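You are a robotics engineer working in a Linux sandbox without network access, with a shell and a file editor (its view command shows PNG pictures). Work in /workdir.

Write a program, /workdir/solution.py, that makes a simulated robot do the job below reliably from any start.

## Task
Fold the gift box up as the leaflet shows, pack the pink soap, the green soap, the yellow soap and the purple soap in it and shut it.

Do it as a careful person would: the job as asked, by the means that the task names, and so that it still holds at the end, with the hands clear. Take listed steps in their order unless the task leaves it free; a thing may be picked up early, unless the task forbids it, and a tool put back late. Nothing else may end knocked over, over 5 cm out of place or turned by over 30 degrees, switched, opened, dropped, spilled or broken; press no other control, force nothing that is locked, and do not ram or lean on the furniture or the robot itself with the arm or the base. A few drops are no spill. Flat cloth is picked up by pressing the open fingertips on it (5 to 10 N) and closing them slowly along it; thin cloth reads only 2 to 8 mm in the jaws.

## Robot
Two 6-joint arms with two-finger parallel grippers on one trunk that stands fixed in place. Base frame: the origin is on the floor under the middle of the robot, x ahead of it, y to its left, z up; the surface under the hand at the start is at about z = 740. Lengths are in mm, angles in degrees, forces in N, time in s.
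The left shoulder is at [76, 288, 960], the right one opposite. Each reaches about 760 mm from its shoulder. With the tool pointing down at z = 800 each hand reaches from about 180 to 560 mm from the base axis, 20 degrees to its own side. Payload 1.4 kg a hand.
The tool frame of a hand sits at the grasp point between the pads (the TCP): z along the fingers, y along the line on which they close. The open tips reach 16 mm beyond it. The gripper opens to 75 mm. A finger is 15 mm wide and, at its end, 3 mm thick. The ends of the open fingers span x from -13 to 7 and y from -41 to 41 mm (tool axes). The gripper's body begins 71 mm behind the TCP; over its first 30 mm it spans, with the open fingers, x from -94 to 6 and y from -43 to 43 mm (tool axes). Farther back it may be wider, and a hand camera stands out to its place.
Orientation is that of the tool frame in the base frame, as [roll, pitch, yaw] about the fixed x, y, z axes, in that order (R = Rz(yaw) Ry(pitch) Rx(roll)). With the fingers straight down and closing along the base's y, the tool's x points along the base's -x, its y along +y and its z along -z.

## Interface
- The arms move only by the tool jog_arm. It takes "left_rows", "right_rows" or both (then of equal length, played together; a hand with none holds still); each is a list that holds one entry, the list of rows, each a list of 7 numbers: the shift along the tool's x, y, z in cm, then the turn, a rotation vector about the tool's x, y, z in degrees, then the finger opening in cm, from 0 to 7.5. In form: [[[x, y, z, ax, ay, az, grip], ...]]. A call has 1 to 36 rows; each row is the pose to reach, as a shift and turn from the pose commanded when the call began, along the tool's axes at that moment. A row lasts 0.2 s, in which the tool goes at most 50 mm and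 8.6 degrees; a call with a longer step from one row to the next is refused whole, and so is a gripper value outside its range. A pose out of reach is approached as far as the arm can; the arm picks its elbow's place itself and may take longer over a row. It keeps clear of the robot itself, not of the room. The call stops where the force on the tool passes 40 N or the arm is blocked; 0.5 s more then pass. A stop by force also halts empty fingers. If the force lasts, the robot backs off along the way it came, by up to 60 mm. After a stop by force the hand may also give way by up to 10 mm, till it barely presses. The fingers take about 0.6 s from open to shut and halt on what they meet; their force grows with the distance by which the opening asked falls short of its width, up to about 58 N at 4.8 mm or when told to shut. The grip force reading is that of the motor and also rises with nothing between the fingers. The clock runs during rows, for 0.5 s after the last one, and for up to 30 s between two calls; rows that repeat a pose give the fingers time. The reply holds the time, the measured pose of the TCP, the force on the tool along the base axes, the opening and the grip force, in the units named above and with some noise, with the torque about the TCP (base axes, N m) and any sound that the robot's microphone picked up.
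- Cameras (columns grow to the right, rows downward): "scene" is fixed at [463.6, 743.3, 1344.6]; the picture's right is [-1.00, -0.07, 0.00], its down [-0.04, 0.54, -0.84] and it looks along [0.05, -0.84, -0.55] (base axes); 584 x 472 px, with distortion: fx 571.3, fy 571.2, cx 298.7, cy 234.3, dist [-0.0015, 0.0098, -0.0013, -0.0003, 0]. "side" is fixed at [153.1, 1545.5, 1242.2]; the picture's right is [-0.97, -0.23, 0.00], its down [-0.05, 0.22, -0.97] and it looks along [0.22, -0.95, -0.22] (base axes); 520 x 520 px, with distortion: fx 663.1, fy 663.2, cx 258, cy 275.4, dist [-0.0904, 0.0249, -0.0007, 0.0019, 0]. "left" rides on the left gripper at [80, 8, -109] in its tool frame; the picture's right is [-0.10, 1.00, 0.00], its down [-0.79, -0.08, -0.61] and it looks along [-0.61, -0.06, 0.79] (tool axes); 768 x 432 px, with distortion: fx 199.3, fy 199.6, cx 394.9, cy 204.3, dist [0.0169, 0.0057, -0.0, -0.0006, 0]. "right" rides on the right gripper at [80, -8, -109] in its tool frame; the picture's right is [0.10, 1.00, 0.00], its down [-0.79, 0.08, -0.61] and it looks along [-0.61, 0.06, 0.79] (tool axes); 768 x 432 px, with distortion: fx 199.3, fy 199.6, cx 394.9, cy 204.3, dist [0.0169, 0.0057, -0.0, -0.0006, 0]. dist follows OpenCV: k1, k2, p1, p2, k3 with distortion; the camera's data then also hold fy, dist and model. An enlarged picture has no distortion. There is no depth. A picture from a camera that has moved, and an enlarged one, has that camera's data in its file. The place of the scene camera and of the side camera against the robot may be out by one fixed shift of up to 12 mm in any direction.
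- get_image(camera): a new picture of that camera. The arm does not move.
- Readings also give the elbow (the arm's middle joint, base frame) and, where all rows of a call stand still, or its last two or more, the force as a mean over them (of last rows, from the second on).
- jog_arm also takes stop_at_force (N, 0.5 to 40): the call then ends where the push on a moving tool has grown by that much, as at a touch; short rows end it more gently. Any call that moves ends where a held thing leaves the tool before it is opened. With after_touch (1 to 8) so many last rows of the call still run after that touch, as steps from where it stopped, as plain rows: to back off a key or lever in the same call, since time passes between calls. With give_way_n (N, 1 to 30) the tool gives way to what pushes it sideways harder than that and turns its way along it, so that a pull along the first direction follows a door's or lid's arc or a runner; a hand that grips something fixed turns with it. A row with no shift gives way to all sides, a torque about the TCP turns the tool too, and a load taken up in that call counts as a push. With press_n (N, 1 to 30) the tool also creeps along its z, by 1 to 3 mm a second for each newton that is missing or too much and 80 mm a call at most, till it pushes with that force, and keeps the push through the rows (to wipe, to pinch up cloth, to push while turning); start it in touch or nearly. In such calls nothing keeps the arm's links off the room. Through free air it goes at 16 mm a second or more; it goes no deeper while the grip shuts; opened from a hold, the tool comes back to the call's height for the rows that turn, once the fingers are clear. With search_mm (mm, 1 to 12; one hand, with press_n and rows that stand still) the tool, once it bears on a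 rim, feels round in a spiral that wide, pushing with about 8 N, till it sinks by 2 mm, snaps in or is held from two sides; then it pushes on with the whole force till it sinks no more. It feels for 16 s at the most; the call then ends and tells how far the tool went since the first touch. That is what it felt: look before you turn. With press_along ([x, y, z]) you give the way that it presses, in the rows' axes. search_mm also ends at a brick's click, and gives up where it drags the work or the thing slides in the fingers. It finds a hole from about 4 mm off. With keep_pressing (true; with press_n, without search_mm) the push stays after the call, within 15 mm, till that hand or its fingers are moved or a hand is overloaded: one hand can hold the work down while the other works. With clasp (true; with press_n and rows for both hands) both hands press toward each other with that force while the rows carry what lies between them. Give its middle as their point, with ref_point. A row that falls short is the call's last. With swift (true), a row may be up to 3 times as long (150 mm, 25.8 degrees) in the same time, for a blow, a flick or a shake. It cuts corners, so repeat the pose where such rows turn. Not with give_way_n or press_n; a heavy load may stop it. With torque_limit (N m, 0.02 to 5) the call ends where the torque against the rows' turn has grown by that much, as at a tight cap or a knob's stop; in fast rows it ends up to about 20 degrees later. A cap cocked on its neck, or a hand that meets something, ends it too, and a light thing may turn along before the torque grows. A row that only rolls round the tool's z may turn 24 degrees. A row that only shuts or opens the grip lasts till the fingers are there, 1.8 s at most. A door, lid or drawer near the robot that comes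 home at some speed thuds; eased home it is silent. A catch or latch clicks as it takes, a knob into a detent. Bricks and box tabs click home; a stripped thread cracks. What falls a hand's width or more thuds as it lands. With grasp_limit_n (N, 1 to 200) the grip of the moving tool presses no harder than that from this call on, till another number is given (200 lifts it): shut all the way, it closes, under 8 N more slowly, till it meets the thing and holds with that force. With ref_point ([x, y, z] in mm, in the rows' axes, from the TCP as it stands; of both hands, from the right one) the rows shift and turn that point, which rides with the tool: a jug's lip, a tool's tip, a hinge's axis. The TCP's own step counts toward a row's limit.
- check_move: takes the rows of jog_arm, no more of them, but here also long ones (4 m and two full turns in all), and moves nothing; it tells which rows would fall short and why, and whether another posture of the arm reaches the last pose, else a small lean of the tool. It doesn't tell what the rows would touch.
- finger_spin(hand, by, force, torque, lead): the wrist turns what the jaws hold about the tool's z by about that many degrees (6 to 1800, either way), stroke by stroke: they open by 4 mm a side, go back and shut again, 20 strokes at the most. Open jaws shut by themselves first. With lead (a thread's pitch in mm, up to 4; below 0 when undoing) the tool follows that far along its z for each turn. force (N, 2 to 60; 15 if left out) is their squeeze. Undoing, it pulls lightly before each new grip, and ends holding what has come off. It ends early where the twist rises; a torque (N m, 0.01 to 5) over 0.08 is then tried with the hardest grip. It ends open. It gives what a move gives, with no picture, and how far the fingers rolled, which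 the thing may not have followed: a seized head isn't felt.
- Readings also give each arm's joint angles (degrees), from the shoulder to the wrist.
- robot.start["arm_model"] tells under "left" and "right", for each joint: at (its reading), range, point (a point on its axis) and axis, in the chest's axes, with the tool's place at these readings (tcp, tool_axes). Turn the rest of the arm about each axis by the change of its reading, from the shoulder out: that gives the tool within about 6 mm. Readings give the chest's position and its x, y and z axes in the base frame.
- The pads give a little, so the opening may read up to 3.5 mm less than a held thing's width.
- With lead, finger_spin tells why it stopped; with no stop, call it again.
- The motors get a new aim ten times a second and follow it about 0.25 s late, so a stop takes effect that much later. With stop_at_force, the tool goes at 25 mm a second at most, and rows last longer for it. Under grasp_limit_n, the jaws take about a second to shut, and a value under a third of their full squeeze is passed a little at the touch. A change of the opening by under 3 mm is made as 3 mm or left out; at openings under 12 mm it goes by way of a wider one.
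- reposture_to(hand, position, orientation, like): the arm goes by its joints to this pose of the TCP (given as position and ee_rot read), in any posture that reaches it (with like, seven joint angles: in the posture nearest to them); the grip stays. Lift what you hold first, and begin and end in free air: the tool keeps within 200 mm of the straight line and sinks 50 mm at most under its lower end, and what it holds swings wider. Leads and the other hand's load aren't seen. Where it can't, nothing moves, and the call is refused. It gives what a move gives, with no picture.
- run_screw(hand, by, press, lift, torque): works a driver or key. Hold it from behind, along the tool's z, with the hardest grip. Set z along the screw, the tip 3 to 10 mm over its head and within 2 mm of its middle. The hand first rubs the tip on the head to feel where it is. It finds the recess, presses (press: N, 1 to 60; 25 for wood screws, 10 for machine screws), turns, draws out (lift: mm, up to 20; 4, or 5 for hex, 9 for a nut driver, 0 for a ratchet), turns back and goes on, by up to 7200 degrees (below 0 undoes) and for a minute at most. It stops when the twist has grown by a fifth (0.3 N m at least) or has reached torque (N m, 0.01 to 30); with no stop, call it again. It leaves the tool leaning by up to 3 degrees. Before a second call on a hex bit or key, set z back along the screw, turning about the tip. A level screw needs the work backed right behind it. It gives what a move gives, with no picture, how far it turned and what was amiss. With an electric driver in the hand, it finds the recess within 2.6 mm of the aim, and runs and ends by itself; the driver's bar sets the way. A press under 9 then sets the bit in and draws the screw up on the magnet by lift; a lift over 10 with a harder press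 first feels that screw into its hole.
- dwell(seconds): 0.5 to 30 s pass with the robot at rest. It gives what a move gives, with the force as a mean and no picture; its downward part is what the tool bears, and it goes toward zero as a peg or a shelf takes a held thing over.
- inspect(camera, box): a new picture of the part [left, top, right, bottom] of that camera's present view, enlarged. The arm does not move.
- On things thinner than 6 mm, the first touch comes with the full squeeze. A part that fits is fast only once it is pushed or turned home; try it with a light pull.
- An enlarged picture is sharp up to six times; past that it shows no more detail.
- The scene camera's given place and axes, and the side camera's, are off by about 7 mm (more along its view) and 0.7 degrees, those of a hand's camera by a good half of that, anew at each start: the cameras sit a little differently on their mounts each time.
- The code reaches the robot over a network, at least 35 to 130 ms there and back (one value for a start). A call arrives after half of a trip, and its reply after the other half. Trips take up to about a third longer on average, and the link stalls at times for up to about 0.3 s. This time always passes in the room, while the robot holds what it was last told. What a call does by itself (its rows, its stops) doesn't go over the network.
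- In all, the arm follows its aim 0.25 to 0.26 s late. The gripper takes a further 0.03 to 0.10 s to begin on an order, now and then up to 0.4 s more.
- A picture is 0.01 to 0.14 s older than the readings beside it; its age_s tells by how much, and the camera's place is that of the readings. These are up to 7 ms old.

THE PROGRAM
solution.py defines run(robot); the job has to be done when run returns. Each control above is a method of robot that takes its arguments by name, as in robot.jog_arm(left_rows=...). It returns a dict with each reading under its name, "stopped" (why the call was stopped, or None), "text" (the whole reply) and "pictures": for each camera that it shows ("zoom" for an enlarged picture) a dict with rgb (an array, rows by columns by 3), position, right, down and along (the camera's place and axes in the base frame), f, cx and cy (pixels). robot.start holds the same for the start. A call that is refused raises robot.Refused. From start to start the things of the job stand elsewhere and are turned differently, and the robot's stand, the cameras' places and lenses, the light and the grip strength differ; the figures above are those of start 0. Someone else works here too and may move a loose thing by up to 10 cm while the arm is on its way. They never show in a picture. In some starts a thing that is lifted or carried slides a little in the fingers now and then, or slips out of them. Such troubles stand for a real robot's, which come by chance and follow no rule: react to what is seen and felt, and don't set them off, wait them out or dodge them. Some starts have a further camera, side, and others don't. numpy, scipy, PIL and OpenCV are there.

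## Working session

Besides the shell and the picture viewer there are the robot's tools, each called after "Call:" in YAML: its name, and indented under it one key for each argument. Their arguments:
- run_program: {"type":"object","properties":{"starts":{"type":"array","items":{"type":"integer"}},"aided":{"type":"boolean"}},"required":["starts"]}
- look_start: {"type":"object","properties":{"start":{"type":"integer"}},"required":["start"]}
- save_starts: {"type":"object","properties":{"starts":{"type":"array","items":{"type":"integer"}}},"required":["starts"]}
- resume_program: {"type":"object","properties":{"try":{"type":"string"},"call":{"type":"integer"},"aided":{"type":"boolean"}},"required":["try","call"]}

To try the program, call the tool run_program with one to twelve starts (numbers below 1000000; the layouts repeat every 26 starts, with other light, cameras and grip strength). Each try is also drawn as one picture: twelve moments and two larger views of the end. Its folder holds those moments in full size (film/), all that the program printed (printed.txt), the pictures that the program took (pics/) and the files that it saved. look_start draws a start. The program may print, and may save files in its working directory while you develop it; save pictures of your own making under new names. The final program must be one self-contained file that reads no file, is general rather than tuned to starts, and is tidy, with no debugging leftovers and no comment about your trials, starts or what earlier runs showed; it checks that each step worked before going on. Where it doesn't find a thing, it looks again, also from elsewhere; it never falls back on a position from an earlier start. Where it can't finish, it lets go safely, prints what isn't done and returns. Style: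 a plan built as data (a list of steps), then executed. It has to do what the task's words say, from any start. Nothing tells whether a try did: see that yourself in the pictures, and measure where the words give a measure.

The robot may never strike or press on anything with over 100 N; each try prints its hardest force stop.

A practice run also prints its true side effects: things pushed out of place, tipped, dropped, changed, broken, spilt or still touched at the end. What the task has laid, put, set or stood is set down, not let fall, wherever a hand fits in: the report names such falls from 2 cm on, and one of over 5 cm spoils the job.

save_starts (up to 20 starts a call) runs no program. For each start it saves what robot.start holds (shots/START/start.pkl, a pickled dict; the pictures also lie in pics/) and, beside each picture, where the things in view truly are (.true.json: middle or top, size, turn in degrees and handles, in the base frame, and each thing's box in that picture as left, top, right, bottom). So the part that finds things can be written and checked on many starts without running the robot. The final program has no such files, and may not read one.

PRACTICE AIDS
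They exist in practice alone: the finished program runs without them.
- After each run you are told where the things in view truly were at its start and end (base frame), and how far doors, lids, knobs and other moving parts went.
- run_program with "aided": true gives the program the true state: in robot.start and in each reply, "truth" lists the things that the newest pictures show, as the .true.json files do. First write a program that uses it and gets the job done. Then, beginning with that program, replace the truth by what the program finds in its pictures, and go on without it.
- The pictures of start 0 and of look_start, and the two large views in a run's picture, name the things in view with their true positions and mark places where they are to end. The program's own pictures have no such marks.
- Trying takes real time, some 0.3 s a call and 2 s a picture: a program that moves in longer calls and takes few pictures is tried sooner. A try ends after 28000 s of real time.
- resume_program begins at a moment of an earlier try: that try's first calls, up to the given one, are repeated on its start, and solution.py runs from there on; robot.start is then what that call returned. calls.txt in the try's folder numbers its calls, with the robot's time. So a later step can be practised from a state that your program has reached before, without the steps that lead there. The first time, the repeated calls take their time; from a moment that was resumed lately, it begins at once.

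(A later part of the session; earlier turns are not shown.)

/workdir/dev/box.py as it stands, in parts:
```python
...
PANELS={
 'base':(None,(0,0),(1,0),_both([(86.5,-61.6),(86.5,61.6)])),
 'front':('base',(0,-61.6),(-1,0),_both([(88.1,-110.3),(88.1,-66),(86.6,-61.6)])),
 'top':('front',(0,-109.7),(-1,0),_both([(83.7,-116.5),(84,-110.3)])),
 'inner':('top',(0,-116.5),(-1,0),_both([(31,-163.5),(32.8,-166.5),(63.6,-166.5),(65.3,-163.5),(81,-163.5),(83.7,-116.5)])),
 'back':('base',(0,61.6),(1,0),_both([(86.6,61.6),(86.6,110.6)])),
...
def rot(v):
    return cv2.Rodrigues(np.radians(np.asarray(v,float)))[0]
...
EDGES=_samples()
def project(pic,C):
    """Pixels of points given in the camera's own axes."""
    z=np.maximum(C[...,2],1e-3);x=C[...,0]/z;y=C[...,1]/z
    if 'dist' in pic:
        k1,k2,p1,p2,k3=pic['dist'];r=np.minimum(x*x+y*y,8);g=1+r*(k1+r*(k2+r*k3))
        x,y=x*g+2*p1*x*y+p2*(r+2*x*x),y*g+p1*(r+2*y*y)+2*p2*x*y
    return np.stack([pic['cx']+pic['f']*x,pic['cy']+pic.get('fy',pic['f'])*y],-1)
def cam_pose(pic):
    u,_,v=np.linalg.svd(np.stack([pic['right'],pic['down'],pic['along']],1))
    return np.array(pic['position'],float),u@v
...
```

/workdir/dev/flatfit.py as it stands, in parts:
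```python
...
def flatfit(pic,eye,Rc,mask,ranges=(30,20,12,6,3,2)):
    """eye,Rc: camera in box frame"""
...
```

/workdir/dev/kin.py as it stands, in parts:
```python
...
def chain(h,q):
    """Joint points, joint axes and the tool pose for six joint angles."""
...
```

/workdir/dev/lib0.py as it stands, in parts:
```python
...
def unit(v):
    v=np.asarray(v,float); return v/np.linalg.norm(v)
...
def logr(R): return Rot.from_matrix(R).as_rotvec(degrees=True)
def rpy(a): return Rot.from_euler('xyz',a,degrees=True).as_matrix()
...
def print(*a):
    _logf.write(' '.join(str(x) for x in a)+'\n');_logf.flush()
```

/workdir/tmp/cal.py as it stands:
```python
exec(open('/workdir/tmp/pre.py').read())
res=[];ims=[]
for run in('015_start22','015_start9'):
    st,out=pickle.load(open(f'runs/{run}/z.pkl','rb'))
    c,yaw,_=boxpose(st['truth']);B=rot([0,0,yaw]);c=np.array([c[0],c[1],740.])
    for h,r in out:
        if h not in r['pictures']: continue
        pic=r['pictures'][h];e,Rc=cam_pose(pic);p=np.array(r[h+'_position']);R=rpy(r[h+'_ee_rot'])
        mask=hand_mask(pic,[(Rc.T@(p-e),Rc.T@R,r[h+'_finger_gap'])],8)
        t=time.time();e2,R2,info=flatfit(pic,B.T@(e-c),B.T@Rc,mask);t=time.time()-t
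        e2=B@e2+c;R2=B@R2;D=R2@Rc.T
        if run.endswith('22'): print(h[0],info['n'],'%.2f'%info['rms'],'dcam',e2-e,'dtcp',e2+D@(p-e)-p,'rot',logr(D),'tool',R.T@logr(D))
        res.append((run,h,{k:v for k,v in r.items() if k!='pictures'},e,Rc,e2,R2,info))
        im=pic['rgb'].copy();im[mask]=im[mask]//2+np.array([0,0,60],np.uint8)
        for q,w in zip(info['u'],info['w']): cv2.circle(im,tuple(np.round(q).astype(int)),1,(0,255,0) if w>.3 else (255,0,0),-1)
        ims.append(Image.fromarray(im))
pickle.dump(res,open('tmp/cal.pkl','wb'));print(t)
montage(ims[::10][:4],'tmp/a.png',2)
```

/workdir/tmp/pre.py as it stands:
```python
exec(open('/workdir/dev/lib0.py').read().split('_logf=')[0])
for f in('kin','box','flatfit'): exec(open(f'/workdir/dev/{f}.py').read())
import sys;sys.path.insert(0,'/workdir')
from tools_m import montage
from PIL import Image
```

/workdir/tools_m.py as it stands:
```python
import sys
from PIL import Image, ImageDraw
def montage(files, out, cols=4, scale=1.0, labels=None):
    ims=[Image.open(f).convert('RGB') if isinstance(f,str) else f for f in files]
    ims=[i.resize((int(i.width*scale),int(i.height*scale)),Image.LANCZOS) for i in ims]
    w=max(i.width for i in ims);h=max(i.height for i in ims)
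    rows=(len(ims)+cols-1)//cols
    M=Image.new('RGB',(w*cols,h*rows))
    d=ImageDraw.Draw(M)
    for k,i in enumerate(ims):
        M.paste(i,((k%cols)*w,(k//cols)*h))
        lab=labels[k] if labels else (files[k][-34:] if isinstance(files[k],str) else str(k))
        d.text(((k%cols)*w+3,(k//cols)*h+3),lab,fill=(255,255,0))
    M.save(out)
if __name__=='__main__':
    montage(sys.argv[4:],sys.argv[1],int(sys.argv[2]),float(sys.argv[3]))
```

View /workdir/tmp/a.png

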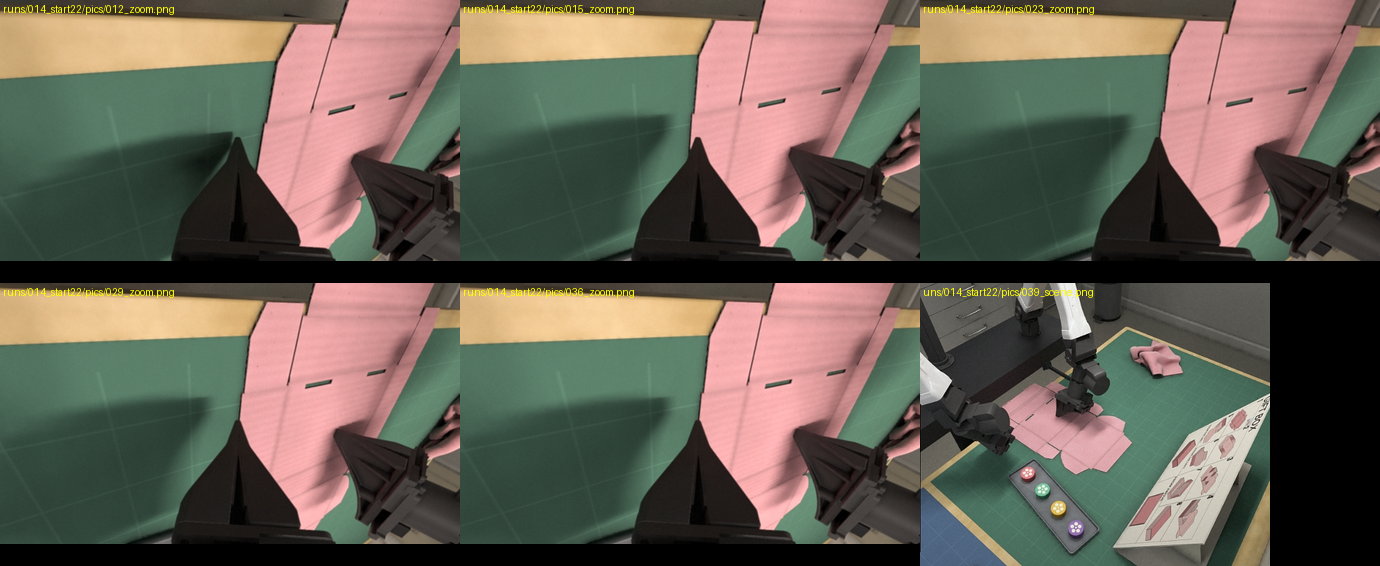

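```bash
cd /workdir; python3 - <<'E'
s=open('tmp/cal.py').read()
s=s.replace("    for h,r in out:\n","    H=pickle.load(open(f'runs/{run}/hist.pkl','rb'))\n    for h,r in out:\n")
s=s.replace("p=np.array(r[h+'_position']);R=rpy(r[h+'_ee_rot'])","""e0,R0=cam_pose(st['pictures'][h]);R=Rc@R0.T@rpy(st[h+'_ee_rot']);p=e+Rc@R0.T@(st[h+'_position']-e0)
        r=min((x[1] for x in H),key=lambda x:np.linalg.norm(x[h+'_position']-p))""")
open('tmp/cal.py','w').write(s)
E
python3 tmp/cal.py
```

```text
l 177 0.14 dcam [-0.6 -7.6  2.2] dtcp [ 0.  -3.1  3.1] rot [ 1.4 -0.5  1.3] tool [-1.4  1.2 -0.7]
l 257 0.14 dcam [ 9.5 -8.5  6.7] dtcp [ 6.1 -2.   5.8] rot [2.3 1.4 1.6] tool [-2.5  0.2 -1.9]
l 264 0.17 dcam [-3.6 -4.2  7.1] dtcp [-2.2  0.8  6.1] rot [ 1.8 -0.2  1.5] tool [-0.3  2.1 -1.1]
l 237 0.13 dcam [-2.7  3.7 12.9] dtcp [-2.6  6.5  9.1] rot [2.9 1.6 1.2] tool [ 1.5  2.2 -2.4]
l 319 0.15 dcam [14.  -3.8  2. ] dtcp [11.6  1.2  5.6] rot [ 2.3 -0.   1.6] tool [-1.7 -1.5 -1.6]
l 249 0.15 dcam [-0.6 -5.  14.3] dtcp [-1.5 -0.5  8.6] rot [2.3 2.3 1.5] tool [-0.8  2.3 -2.6]
l 252 0.16 dcam [-3.4  7.7  8. ] dtcp [-3.7 10.5  6.9] rot [2.4 1.  2. ] tool [ 2.5  1.1 -1.9]
l 308 0.16 dcam [-5.1  3.8 10.8] dtcp [-4.8  5.1  7. ] rot [2.1 2.7 1.1] tool [ 1.4  1.8 -2.7]
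l 310 0.14 dcam [12.4 -6.1  5.2] dtcp [8.8 0.1 5.4] rot [2.2 1.2 1.8] tool [-2.2 -0.4 -2.1]
l 188 0.15 dcam [11.3 -8.4  1.7] dtcp [10.1 -3.7  4.8] rot [ 2.2 -0.2  1.1] tool [-1.9 -0.4 -1.5]
l 223 0.18 dcam [14.6 -8.   7.3] dtcp [ 9.8 -1.2  4.7] rot [2.8 2.3 0.8] tool [-2.5  0.3 -2.8]
l 231 0.16 dcam [ 4.2 -5.6  9.6] dtcp [3.1 1.4 5. ] rot [2.1 1.9 2.3] tool [-2.4  0.9 -2.6]
l 248 0.14 dcam [-4.5  4.5  8.7] dtcp [-5.   7.8  7.5] rot [2.  1.  2.1] tool [ 2.2  1.4 -1.6]
l 326 0.15 dcam [12.  -1.9  4.1] dtcp [7.2 4.5 2.7] rot [1.8 1.8 2.3] tool [-2.2 -1.5 -2.1]
r 305 0.15 dcam [-1. -4.  9.] dtcp [-1.1 -8.3  5.3] rot [-2.6  0.2 -0.2] tool [ 0.3  2.3 -1.1]
r 244 0.14 dcam [-2.7 -6.9  7.4] dtcp [ -3.2 -10.3   2.6] rot [-2.7  0.5 -0.1] tool [ 1.6  2.2 -0.4]
r 243 0.13 dcam [ 0.3 -2.8  9.6] dtcp [-0.4 -7.5  6.5] rot [-2.3  0.4 -0.1] tool [-0.4  2.2 -0.7]
r 282 0.15 dcam [-2.9 -7.9  3.6] dtcp [ -3.1 -10.7   0.1] rot [-2.5  0.7 -0.4] tool [ 2.1  1.3 -0.7]
r 217 0.14 dcam [ 1.4 -1.7  2.8] dtcp [-1.1 -7.3  1. ] rot [-2.6  1.1  0. ] tool [ 2.5 -1.1  0.7]
r 204 0.13 dcam [-2.  -4.7  2.8] dtcp [-3.3 -8.   2.4] rot [-2.3  0.9 -0.3] tool [ 2.4 -0.3 -0.7]
r 237 0.15 dcam [-2.2 -3.8  2.6] dtcp [-2.9 -6.3  3.7] rot [-2.3  0.6 -0.2] tool [ 2.  -0.8 -1. ]
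r 303 0.15 dcam [-2.8 -5.7  6.6] dtcp [-3.4 -8.7  2.8] rot [-2.4  0.7 -0.1] tool [ 1.7  1.7 -0.7]
r 237 0.15 dcam [-0.1 -4.8  8.2] dtcp [ 0.9 -9.5  5.1] rot [-2.4 -0.3 -0.3] tool [-1.1  2.  -0.9]
r 361 0.13 dcam [-2.1 -5.6  9.3] dtcp [-2.5 -9.2  4.5] rot [-2.6  0.3 -0. ] tool [ 0.3  2.5 -1. ]
r 334 0.15 dcam [-1.1 -8.2  7.8] dtcp [ -1.3 -10.7   1.9] rot [-2.5  0.9 -0.3] tool [0.2 2.7 0.3]
r 188 0.13 dcam [-0.7 -5.4  3.9] dtcp [-2.1 -9.8  1.3] rot [-2.5  1.  -0.4] tool [2.7 0.2 0. ]
r 184 0.16 dcam [-2.9 -4.6  1.5] dtcp [-4.4 -8.2 -1.7] rot [-2.4  1.2 -0.3] tool [ 2.7 -0.  -0.2]
r 284 0.16 dcam [ -2.6 -11.1   3.4] dtcp [ -1.8 -12.9  -1.8] rot [-2.5  0.5 -0.5] tool [ 1.1  2.3 -0.8]
0.04049110412597656
```

View /workdir/tmp/a.png

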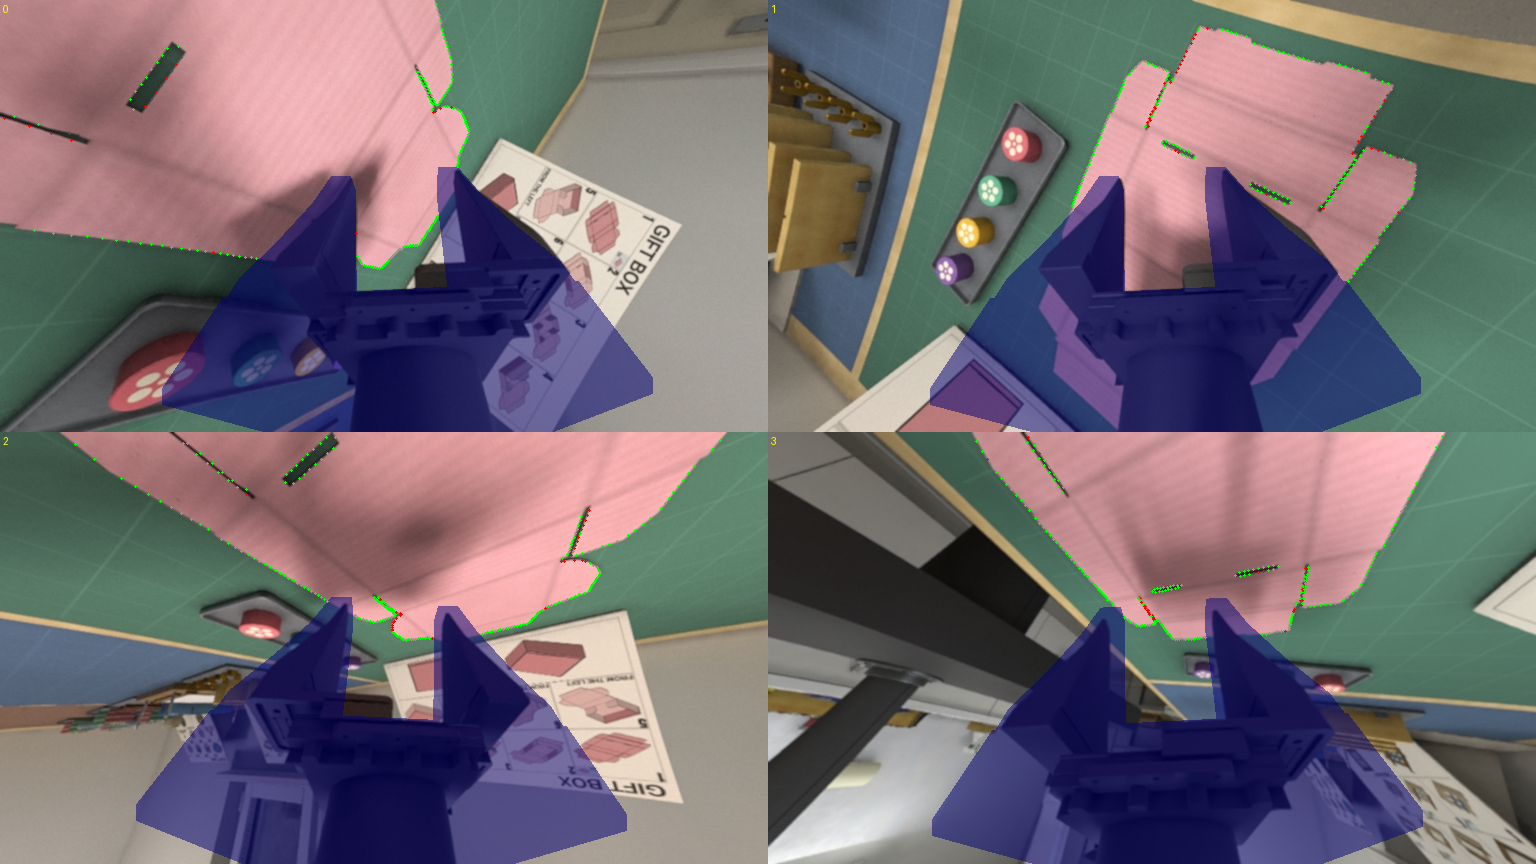

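```bash
cd /workdir; cat > tmp/cal2.py <<'E'
exec(open('/workdir/tmp/pre.py').read())
from scipy.optimize import least_squares
res=pickle.load(open('tmp/cal.pkl','rb'))
np.set_printoptions(precision=2)
def grav(h,q):
    P,A,p,R=chain(h,q)
    ms=[(1,(P[1]+P[2])/2,1.2),(2,(P[2]+P[3])/2,0.95),(3,P[3]*.3+P[4]*.7,0.45),(5,p+R@[-44,0,-110],0.9)]
    return np.array([sum(m*9.81*(np.cross(c-P[j],[0,0,-1])@A[j])/1000 for k,c,m in ms if k>=j) for j in range(6)])
for mode in('off','off+flex','off+flex+lash'):
 for run in('015_start22','015_start9'):
  for h in SIDE:
    D=[r for r in res if r[0]==run and r[1]==h]
    Q=[ik(h,np.array(r[2][h+'_position']),rpy(r[2][h+'_ee_rot'])) for r in D];G=[grav(h,q) for q in Q]
    def f(x,raw=False):
        o=[]
        for r,q,g in zip(D,Q,G):
            _,_,p0,R0=chain(h,q);e,Rc,e2,R2=r[3:7]
            dq=x[:6].copy()
            if 'flex' in mode: dq+=x[15:21]*g
            if 'lash' in mode: dq+=x[21:27]*np.tanh(g/0.05)
            _,_,p,R=chain(h,q+dq)
            ec=p+R@(R0.T@(e-p0)+x[6:9]);Rp=R@rot(x[9:12])@R0.T@Rc
            Y=rot([0,0,x[14]]);c=np.array([410,100,0])
            o.append(np.r_[(ec-(c+Y@(e2-c)+[x[12],x[13],0]))/.5,logr(Rp@(Y@R2).T)/.1])
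        if raw: return np.array(o)*[.5,.5,.5,.1,.1,.1]
        return np.r_[np.ravel(o),x[:6]/2,x[6:9]/3,x[9:12]/.4,x[12:14]/.3,x[14]/.3,x[15:21]/.5,x[21:27]/.5]
    s=least_squares(f,np.zeros(27));x=s.x
    print(mode,run[4:],h[0],'rms',f(x,True).std(0),'off',x[:6],'mount',x[6:12],x[15:21] if 'flex' in mode else '',x[21:] if 'lash' in mode else '')
ims=[]
for run in('015_start22',):
    st,out=pickle.load(open(f'runs/{run}/z.pkl','rb'))
    ims+=[Image.fromarray((255*(r['pictures']['zoom']['rgb']/255.)**.6).astype('uint8')) for h,r in out if 'zoom' in r['pictures']]
montage(ims,'tmp/a.png',2,0.8)
E
python3 tmp/cal2.py
```

```text
off start22 l rms [1.55 1.27 0.55 0.16 0.19 0.16] off [-0.25  0.9  -1.77  2.8   1.59  2.13] mount [-1.19 -5.7  -4.36  0.16 -0.12  0.12]  
off start22 r rms [0.88 0.95 0.48 0.15 0.08 0.15] off [-0.19  0.42 -0.79  2.59  1.19  0.06] mount [ 0.79 -0.1  -5.93  0.15  0.1   0.01]  
off start9 l rms [1.03 1.09 1.28 0.12 0.17 0.18] off [ 0.41 -0.72  1.44 -2.24  0.06 -1.76] mount [-2.56  1.49  4.53 -0.32  0.19 -0.01]  
off start9 r rms [0.78 0.84 1.05 0.15 0.09 0.2 ] off [ 0.25  0.36  0.19  0.38  1.82 -1.  ] mount [-7.76  2.74  4.19  0.27  0.09 -0.13]  
off+flex start22 l rms [1.37 1.19 0.47 0.1  0.14 0.15] off [-0.25  1.14 -1.4   3.04  1.57  2.09] mount [-1.11 -5.78 -3.73  0.17 -0.12  0.12] [ 0.   -0.02 -0.15  0.82  0.7   0.01] 
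off+flex start22 r rms [0.78 0.81 0.47 0.11 0.08 0.15] off [-0.18  0.18 -0.5   2.33  1.21  0.01] mount [ 0.84 -0.07 -5.25  0.13  0.09  0.  ] [-0.    0.02 -0.08  0.69  0.59  0.  ] 
off+flex start9 l rms [1.03 1.   0.86 0.12 0.12 0.18] off [ 0.4  -1.72  0.21 -2.09  0.04 -1.71] mount [-2.6   1.65  5.9  -0.31  0.17 -0.02] [0.   0.09 0.29 0.62 0.62 0.02] 
off+flex start9 r rms [0.78 0.8  0.98 0.1  0.06 0.19] off [ 0.25 -0.6   0.84  0.28  1.83 -1.01] mount [-7.7   2.79  4.83  0.27  0.09 -0.13] [ 0.    0.08 -0.15  0.51  0.49 -0.  ] 
off+flex+lash start22 l rms [1.39 1.13 0.47 0.11 0.12 0.14] off [-0.24  0.93 -1.69  3.11  1.57  2.14] mount [-1.07 -5.7  -3.62  0.17 -0.08  0.12] [ 0.   -0.01 -0.05  0.41 -0.12  0.01] [ 0.    0.06 -0.11  0.18  0.19  0.24]
off+flex+lash start22 r rms [0.78 0.81 0.47 0.1  0.08 0.15] off [-0.18  0.15 -0.44  2.18  1.21  0.01] mount [ 0.84 -0.08 -5.23  0.14  0.1   0.  ] [-0.    0.02 -0.08  0.69  0.14  0.  ] [-0.    0.01 -0.03  0.14  0.09  0.  ]
off+flex+lash start9 l rms [1.03 0.99 0.84 0.12 0.12 0.17] off [ 0.39 -1.62  0.19 -2.08  0.05 -1.72] mount [-2.62  1.66  5.92 -0.31  0.16 -0.02] [0.   0.09 0.29 0.5  0.88 0.02] [ 0.   -0.1   0.01  0.04 -0.06  0.32]
off+flex+lash start9 r rms [0.76 0.8  0.97 0.1  0.06 0.19] off [ 0.25 -0.59  0.8   0.33  1.87 -1.01] mount [-7.71  2.8   4.88  0.26  0.08 -0.13] [-0.    0.08 -0.15  0.52 -0.3  -0.  ] [ 0.   -0.04  0.05 -0.05  0.17 -0.07]
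```

View /workdir/tmp/a.png

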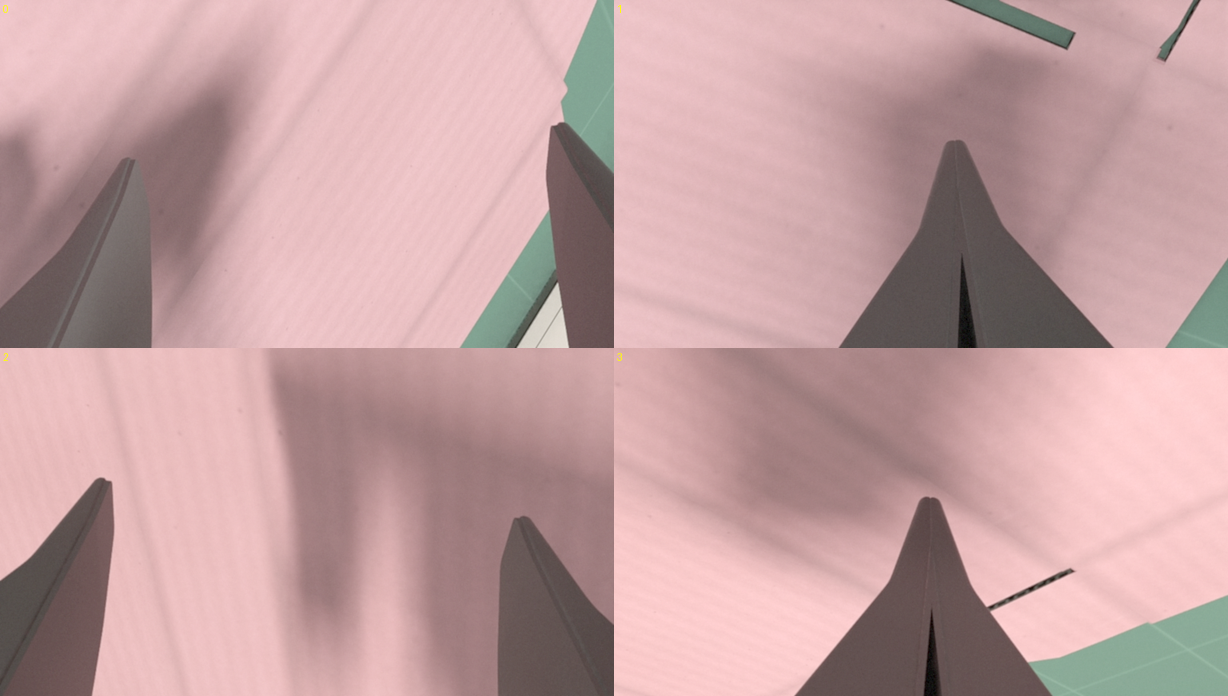

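```bash
cd /workdir
cat > tmp/fing.py <<'E'
exec(open('/workdir/tmp/pre.py').read())
from scipy.optimize import least_squares
np.set_printoptions(precision=2)
M={('22','left'):[-1.11,-5.78,-3.73,.17,-.12,.12],('22','right'):[.84,-.07,-5.25,.13,.09,0],('9','left'):[-2.6,1.65,5.9,-.31,.17,-.02],('9','right'):[-7.7,2.79,4.83,.27,.09,-.13]}
data=[]
for s in('22','9'):
    st,out=pickle.load(open(f'runs/015_start{s}/z.pkl','rb'))
    for h in SIDE:
        e0,R0=cam_pose(st['pictures'][h]);R=rpy(st[h+'_ee_rot']);et=R.T@(e0-st[h+'_position']);Rt=R.T@R0
        print(s,h,et,logr(Rt))
        Z=[r['pictures']['zoom'] for hh,r in out if hh==h and 'zoom' in r['pictures']]
        data.append((s,h,et,Rt,Z))
def lines(g,gap):
    L=[]
    for s in(-1,1):
        L.append(((6.3,s*(gap/2+g[0]),13),(6.3,s*(gap/2+g[1]),-9),(0,s,0)))
        if gap>10:
            L.append(((4,s*gap/2,16),(-3,s*gap/2,16),(0,-s,0)))
            L.append(((g[2],s*gap/2,11),(g[3],s*gap/2,-6),(0,-s,0)))
        L.append(((g[4],s*(gap/2+.4),g[5]),(g[4],s*(gap/2+1.4),g[5]),(1,0,1)))
    P=[];T=[];O=[]
    for a,b,o in L:
        a,b=np.array(a),np.array(b);n=max(3,int(np.linalg.norm(b-a)/1.5))
        n=14 if abs(a[2]-13)<1e-6 else 6 if abs(a[2]-16)<1e-6 else 12 if abs(a[2]-11)<1e-6 else 3
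        for t in np.linspace(0,1,n): P.append(a+(b-a)*t);T.append(unit(b-a));O.append(o)
    return np.array(P),np.array(T),np.array(O,float)
x=np.r_[np.ravel([M[d[:2]] for d in data]),3,7,-10,-24,6,15.7];x0=x.copy()
def pr(x,k,pic,P):
    _,_,et,Rt,_=data[k];m=x[6*k:6*k+6];return project(pic,(P-et-m[:3])@(rot(m[3:])@Rt))
for rg in(25,12,6,3):
    obs=[]
    for k,d in enumerate(data):
        for pic,gap in zip(d[4],(75,0)):
            P,T,O=lines(x[24:],gap);u=pr(x,k,pic,P);tg=pr(x,k,pic,P+T*.1)-u;nr=np.stack([tg[:,1],-tg[:,0]],1);nr/=np.linalg.norm(nr,axis=1)[:,None]
            nr*=np.sign(((pr(x,k,pic,P+O*.1)-u)*nr).sum(1))[:,None]
            s=np.arange(-rg,rg+.01,.25);S=u[:,None]+nr[:,None]*s[:,None]
            v=map_coordinates(cv2.GaussianBlur(pic['rgb'].astype(np.float32).mean(2),(0,0),1),[S[...,1],S[...,0]],order=1,mode='nearest')
            g=np.gradient(v,axis=1);obs.append((k,pic,gap,u+nr*s[g.argmax(1)][:,None],nr))
    def f(x):
        r=[((pr(x,k,pic,lines(x[24:],gap)[0])-t)*nr).sum(1)/.5 for k,pic,gap,t,nr in obs]
        return np.r_[np.concatenate(r),(x[:24]-x0[:24])/np.tile([1,1,1,.1,.1,.1],4),(x[24:]-x0[24:])/2]
    s=least_squares(f,x,loss='soft_l1',f_scale=rg/3);x=s.x
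    print(rg,np.median(abs(s.fun))*.5,x[24:])
print((x-x0)[:24].reshape(4,6))
ims=[]
for k,pic,gap,t,nr in obs[:4]:
    im=pic['rgb'].copy()
    for q in pr(x,k,pic,lines(x[24:],gap)[0]): cv2.circle(im,tuple(np.round(q).astype(int)),1,(0,255,0),-1)
    ims.append(Image.fromarray(im))
montage(ims,'tmp/a.png',2,0.8)
E
python3 tmp/fing.py
```

```text
22 left [  80.54    8.08 -108.84] [-28.46 -31.39  91.8 ]
22 right [  79.39   -8.03 -109.51] [-30.69 -27.72  81.14]
9 left [  80.36    7.61 -108.71] [-28.41 -31.49  91.72]
9 right [  79.8    -7.23 -109.44] [-30.51 -27.82  81.08]
25 0.570882368156011 [  1.56   5.52 -12.27 -25.51   6.32  12.51]
12 0.43010752914572115 [  1.5    5.58 -11.99 -25.3    7.03  11.5 ]
6 0.40272604767476794 [  1.51   5.54 -11.77 -25.15   6.79  11.8 ]
3 0.3570714875786064 [  1.52   5.53 -11.57 -25.09   6.55  12.24]
[[-1.34 -1.43 -1.62 -0.07 -0.2  -0.38]
 [-0.71  0.55 -2.27  0.55  0.02  0.01]
 [-1.13 -1.63 -0.64 -0.61 -0.07 -0.59]
 [-1.69  0.32  0.39  0.14  0.03  0.76]]
```

```bash
cd /workdir; ls; ls dev tmp runs | head -100
```

```text
dev
lastz.sh
pics
runs
shots
solution.py
start0
tmp
tools_m.py
dev:
box.py
e1.py
e2.py
e3.py
flatfit.py
kin.py
lib0.py

runs:
003_start11
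004_start22
005_start22
006_start22
007_start22
008_start22
009_start22
010_start22
011_start22
012_start22
013_start22
014_start22
015_start22
015_start9

tmp:
a.png
b.png
cal.pkl
cal.py
cal2.py
fing.py
geo.py
k.py
ortho.py
ortho_raw.png
pre.py
t.py
v.py
```

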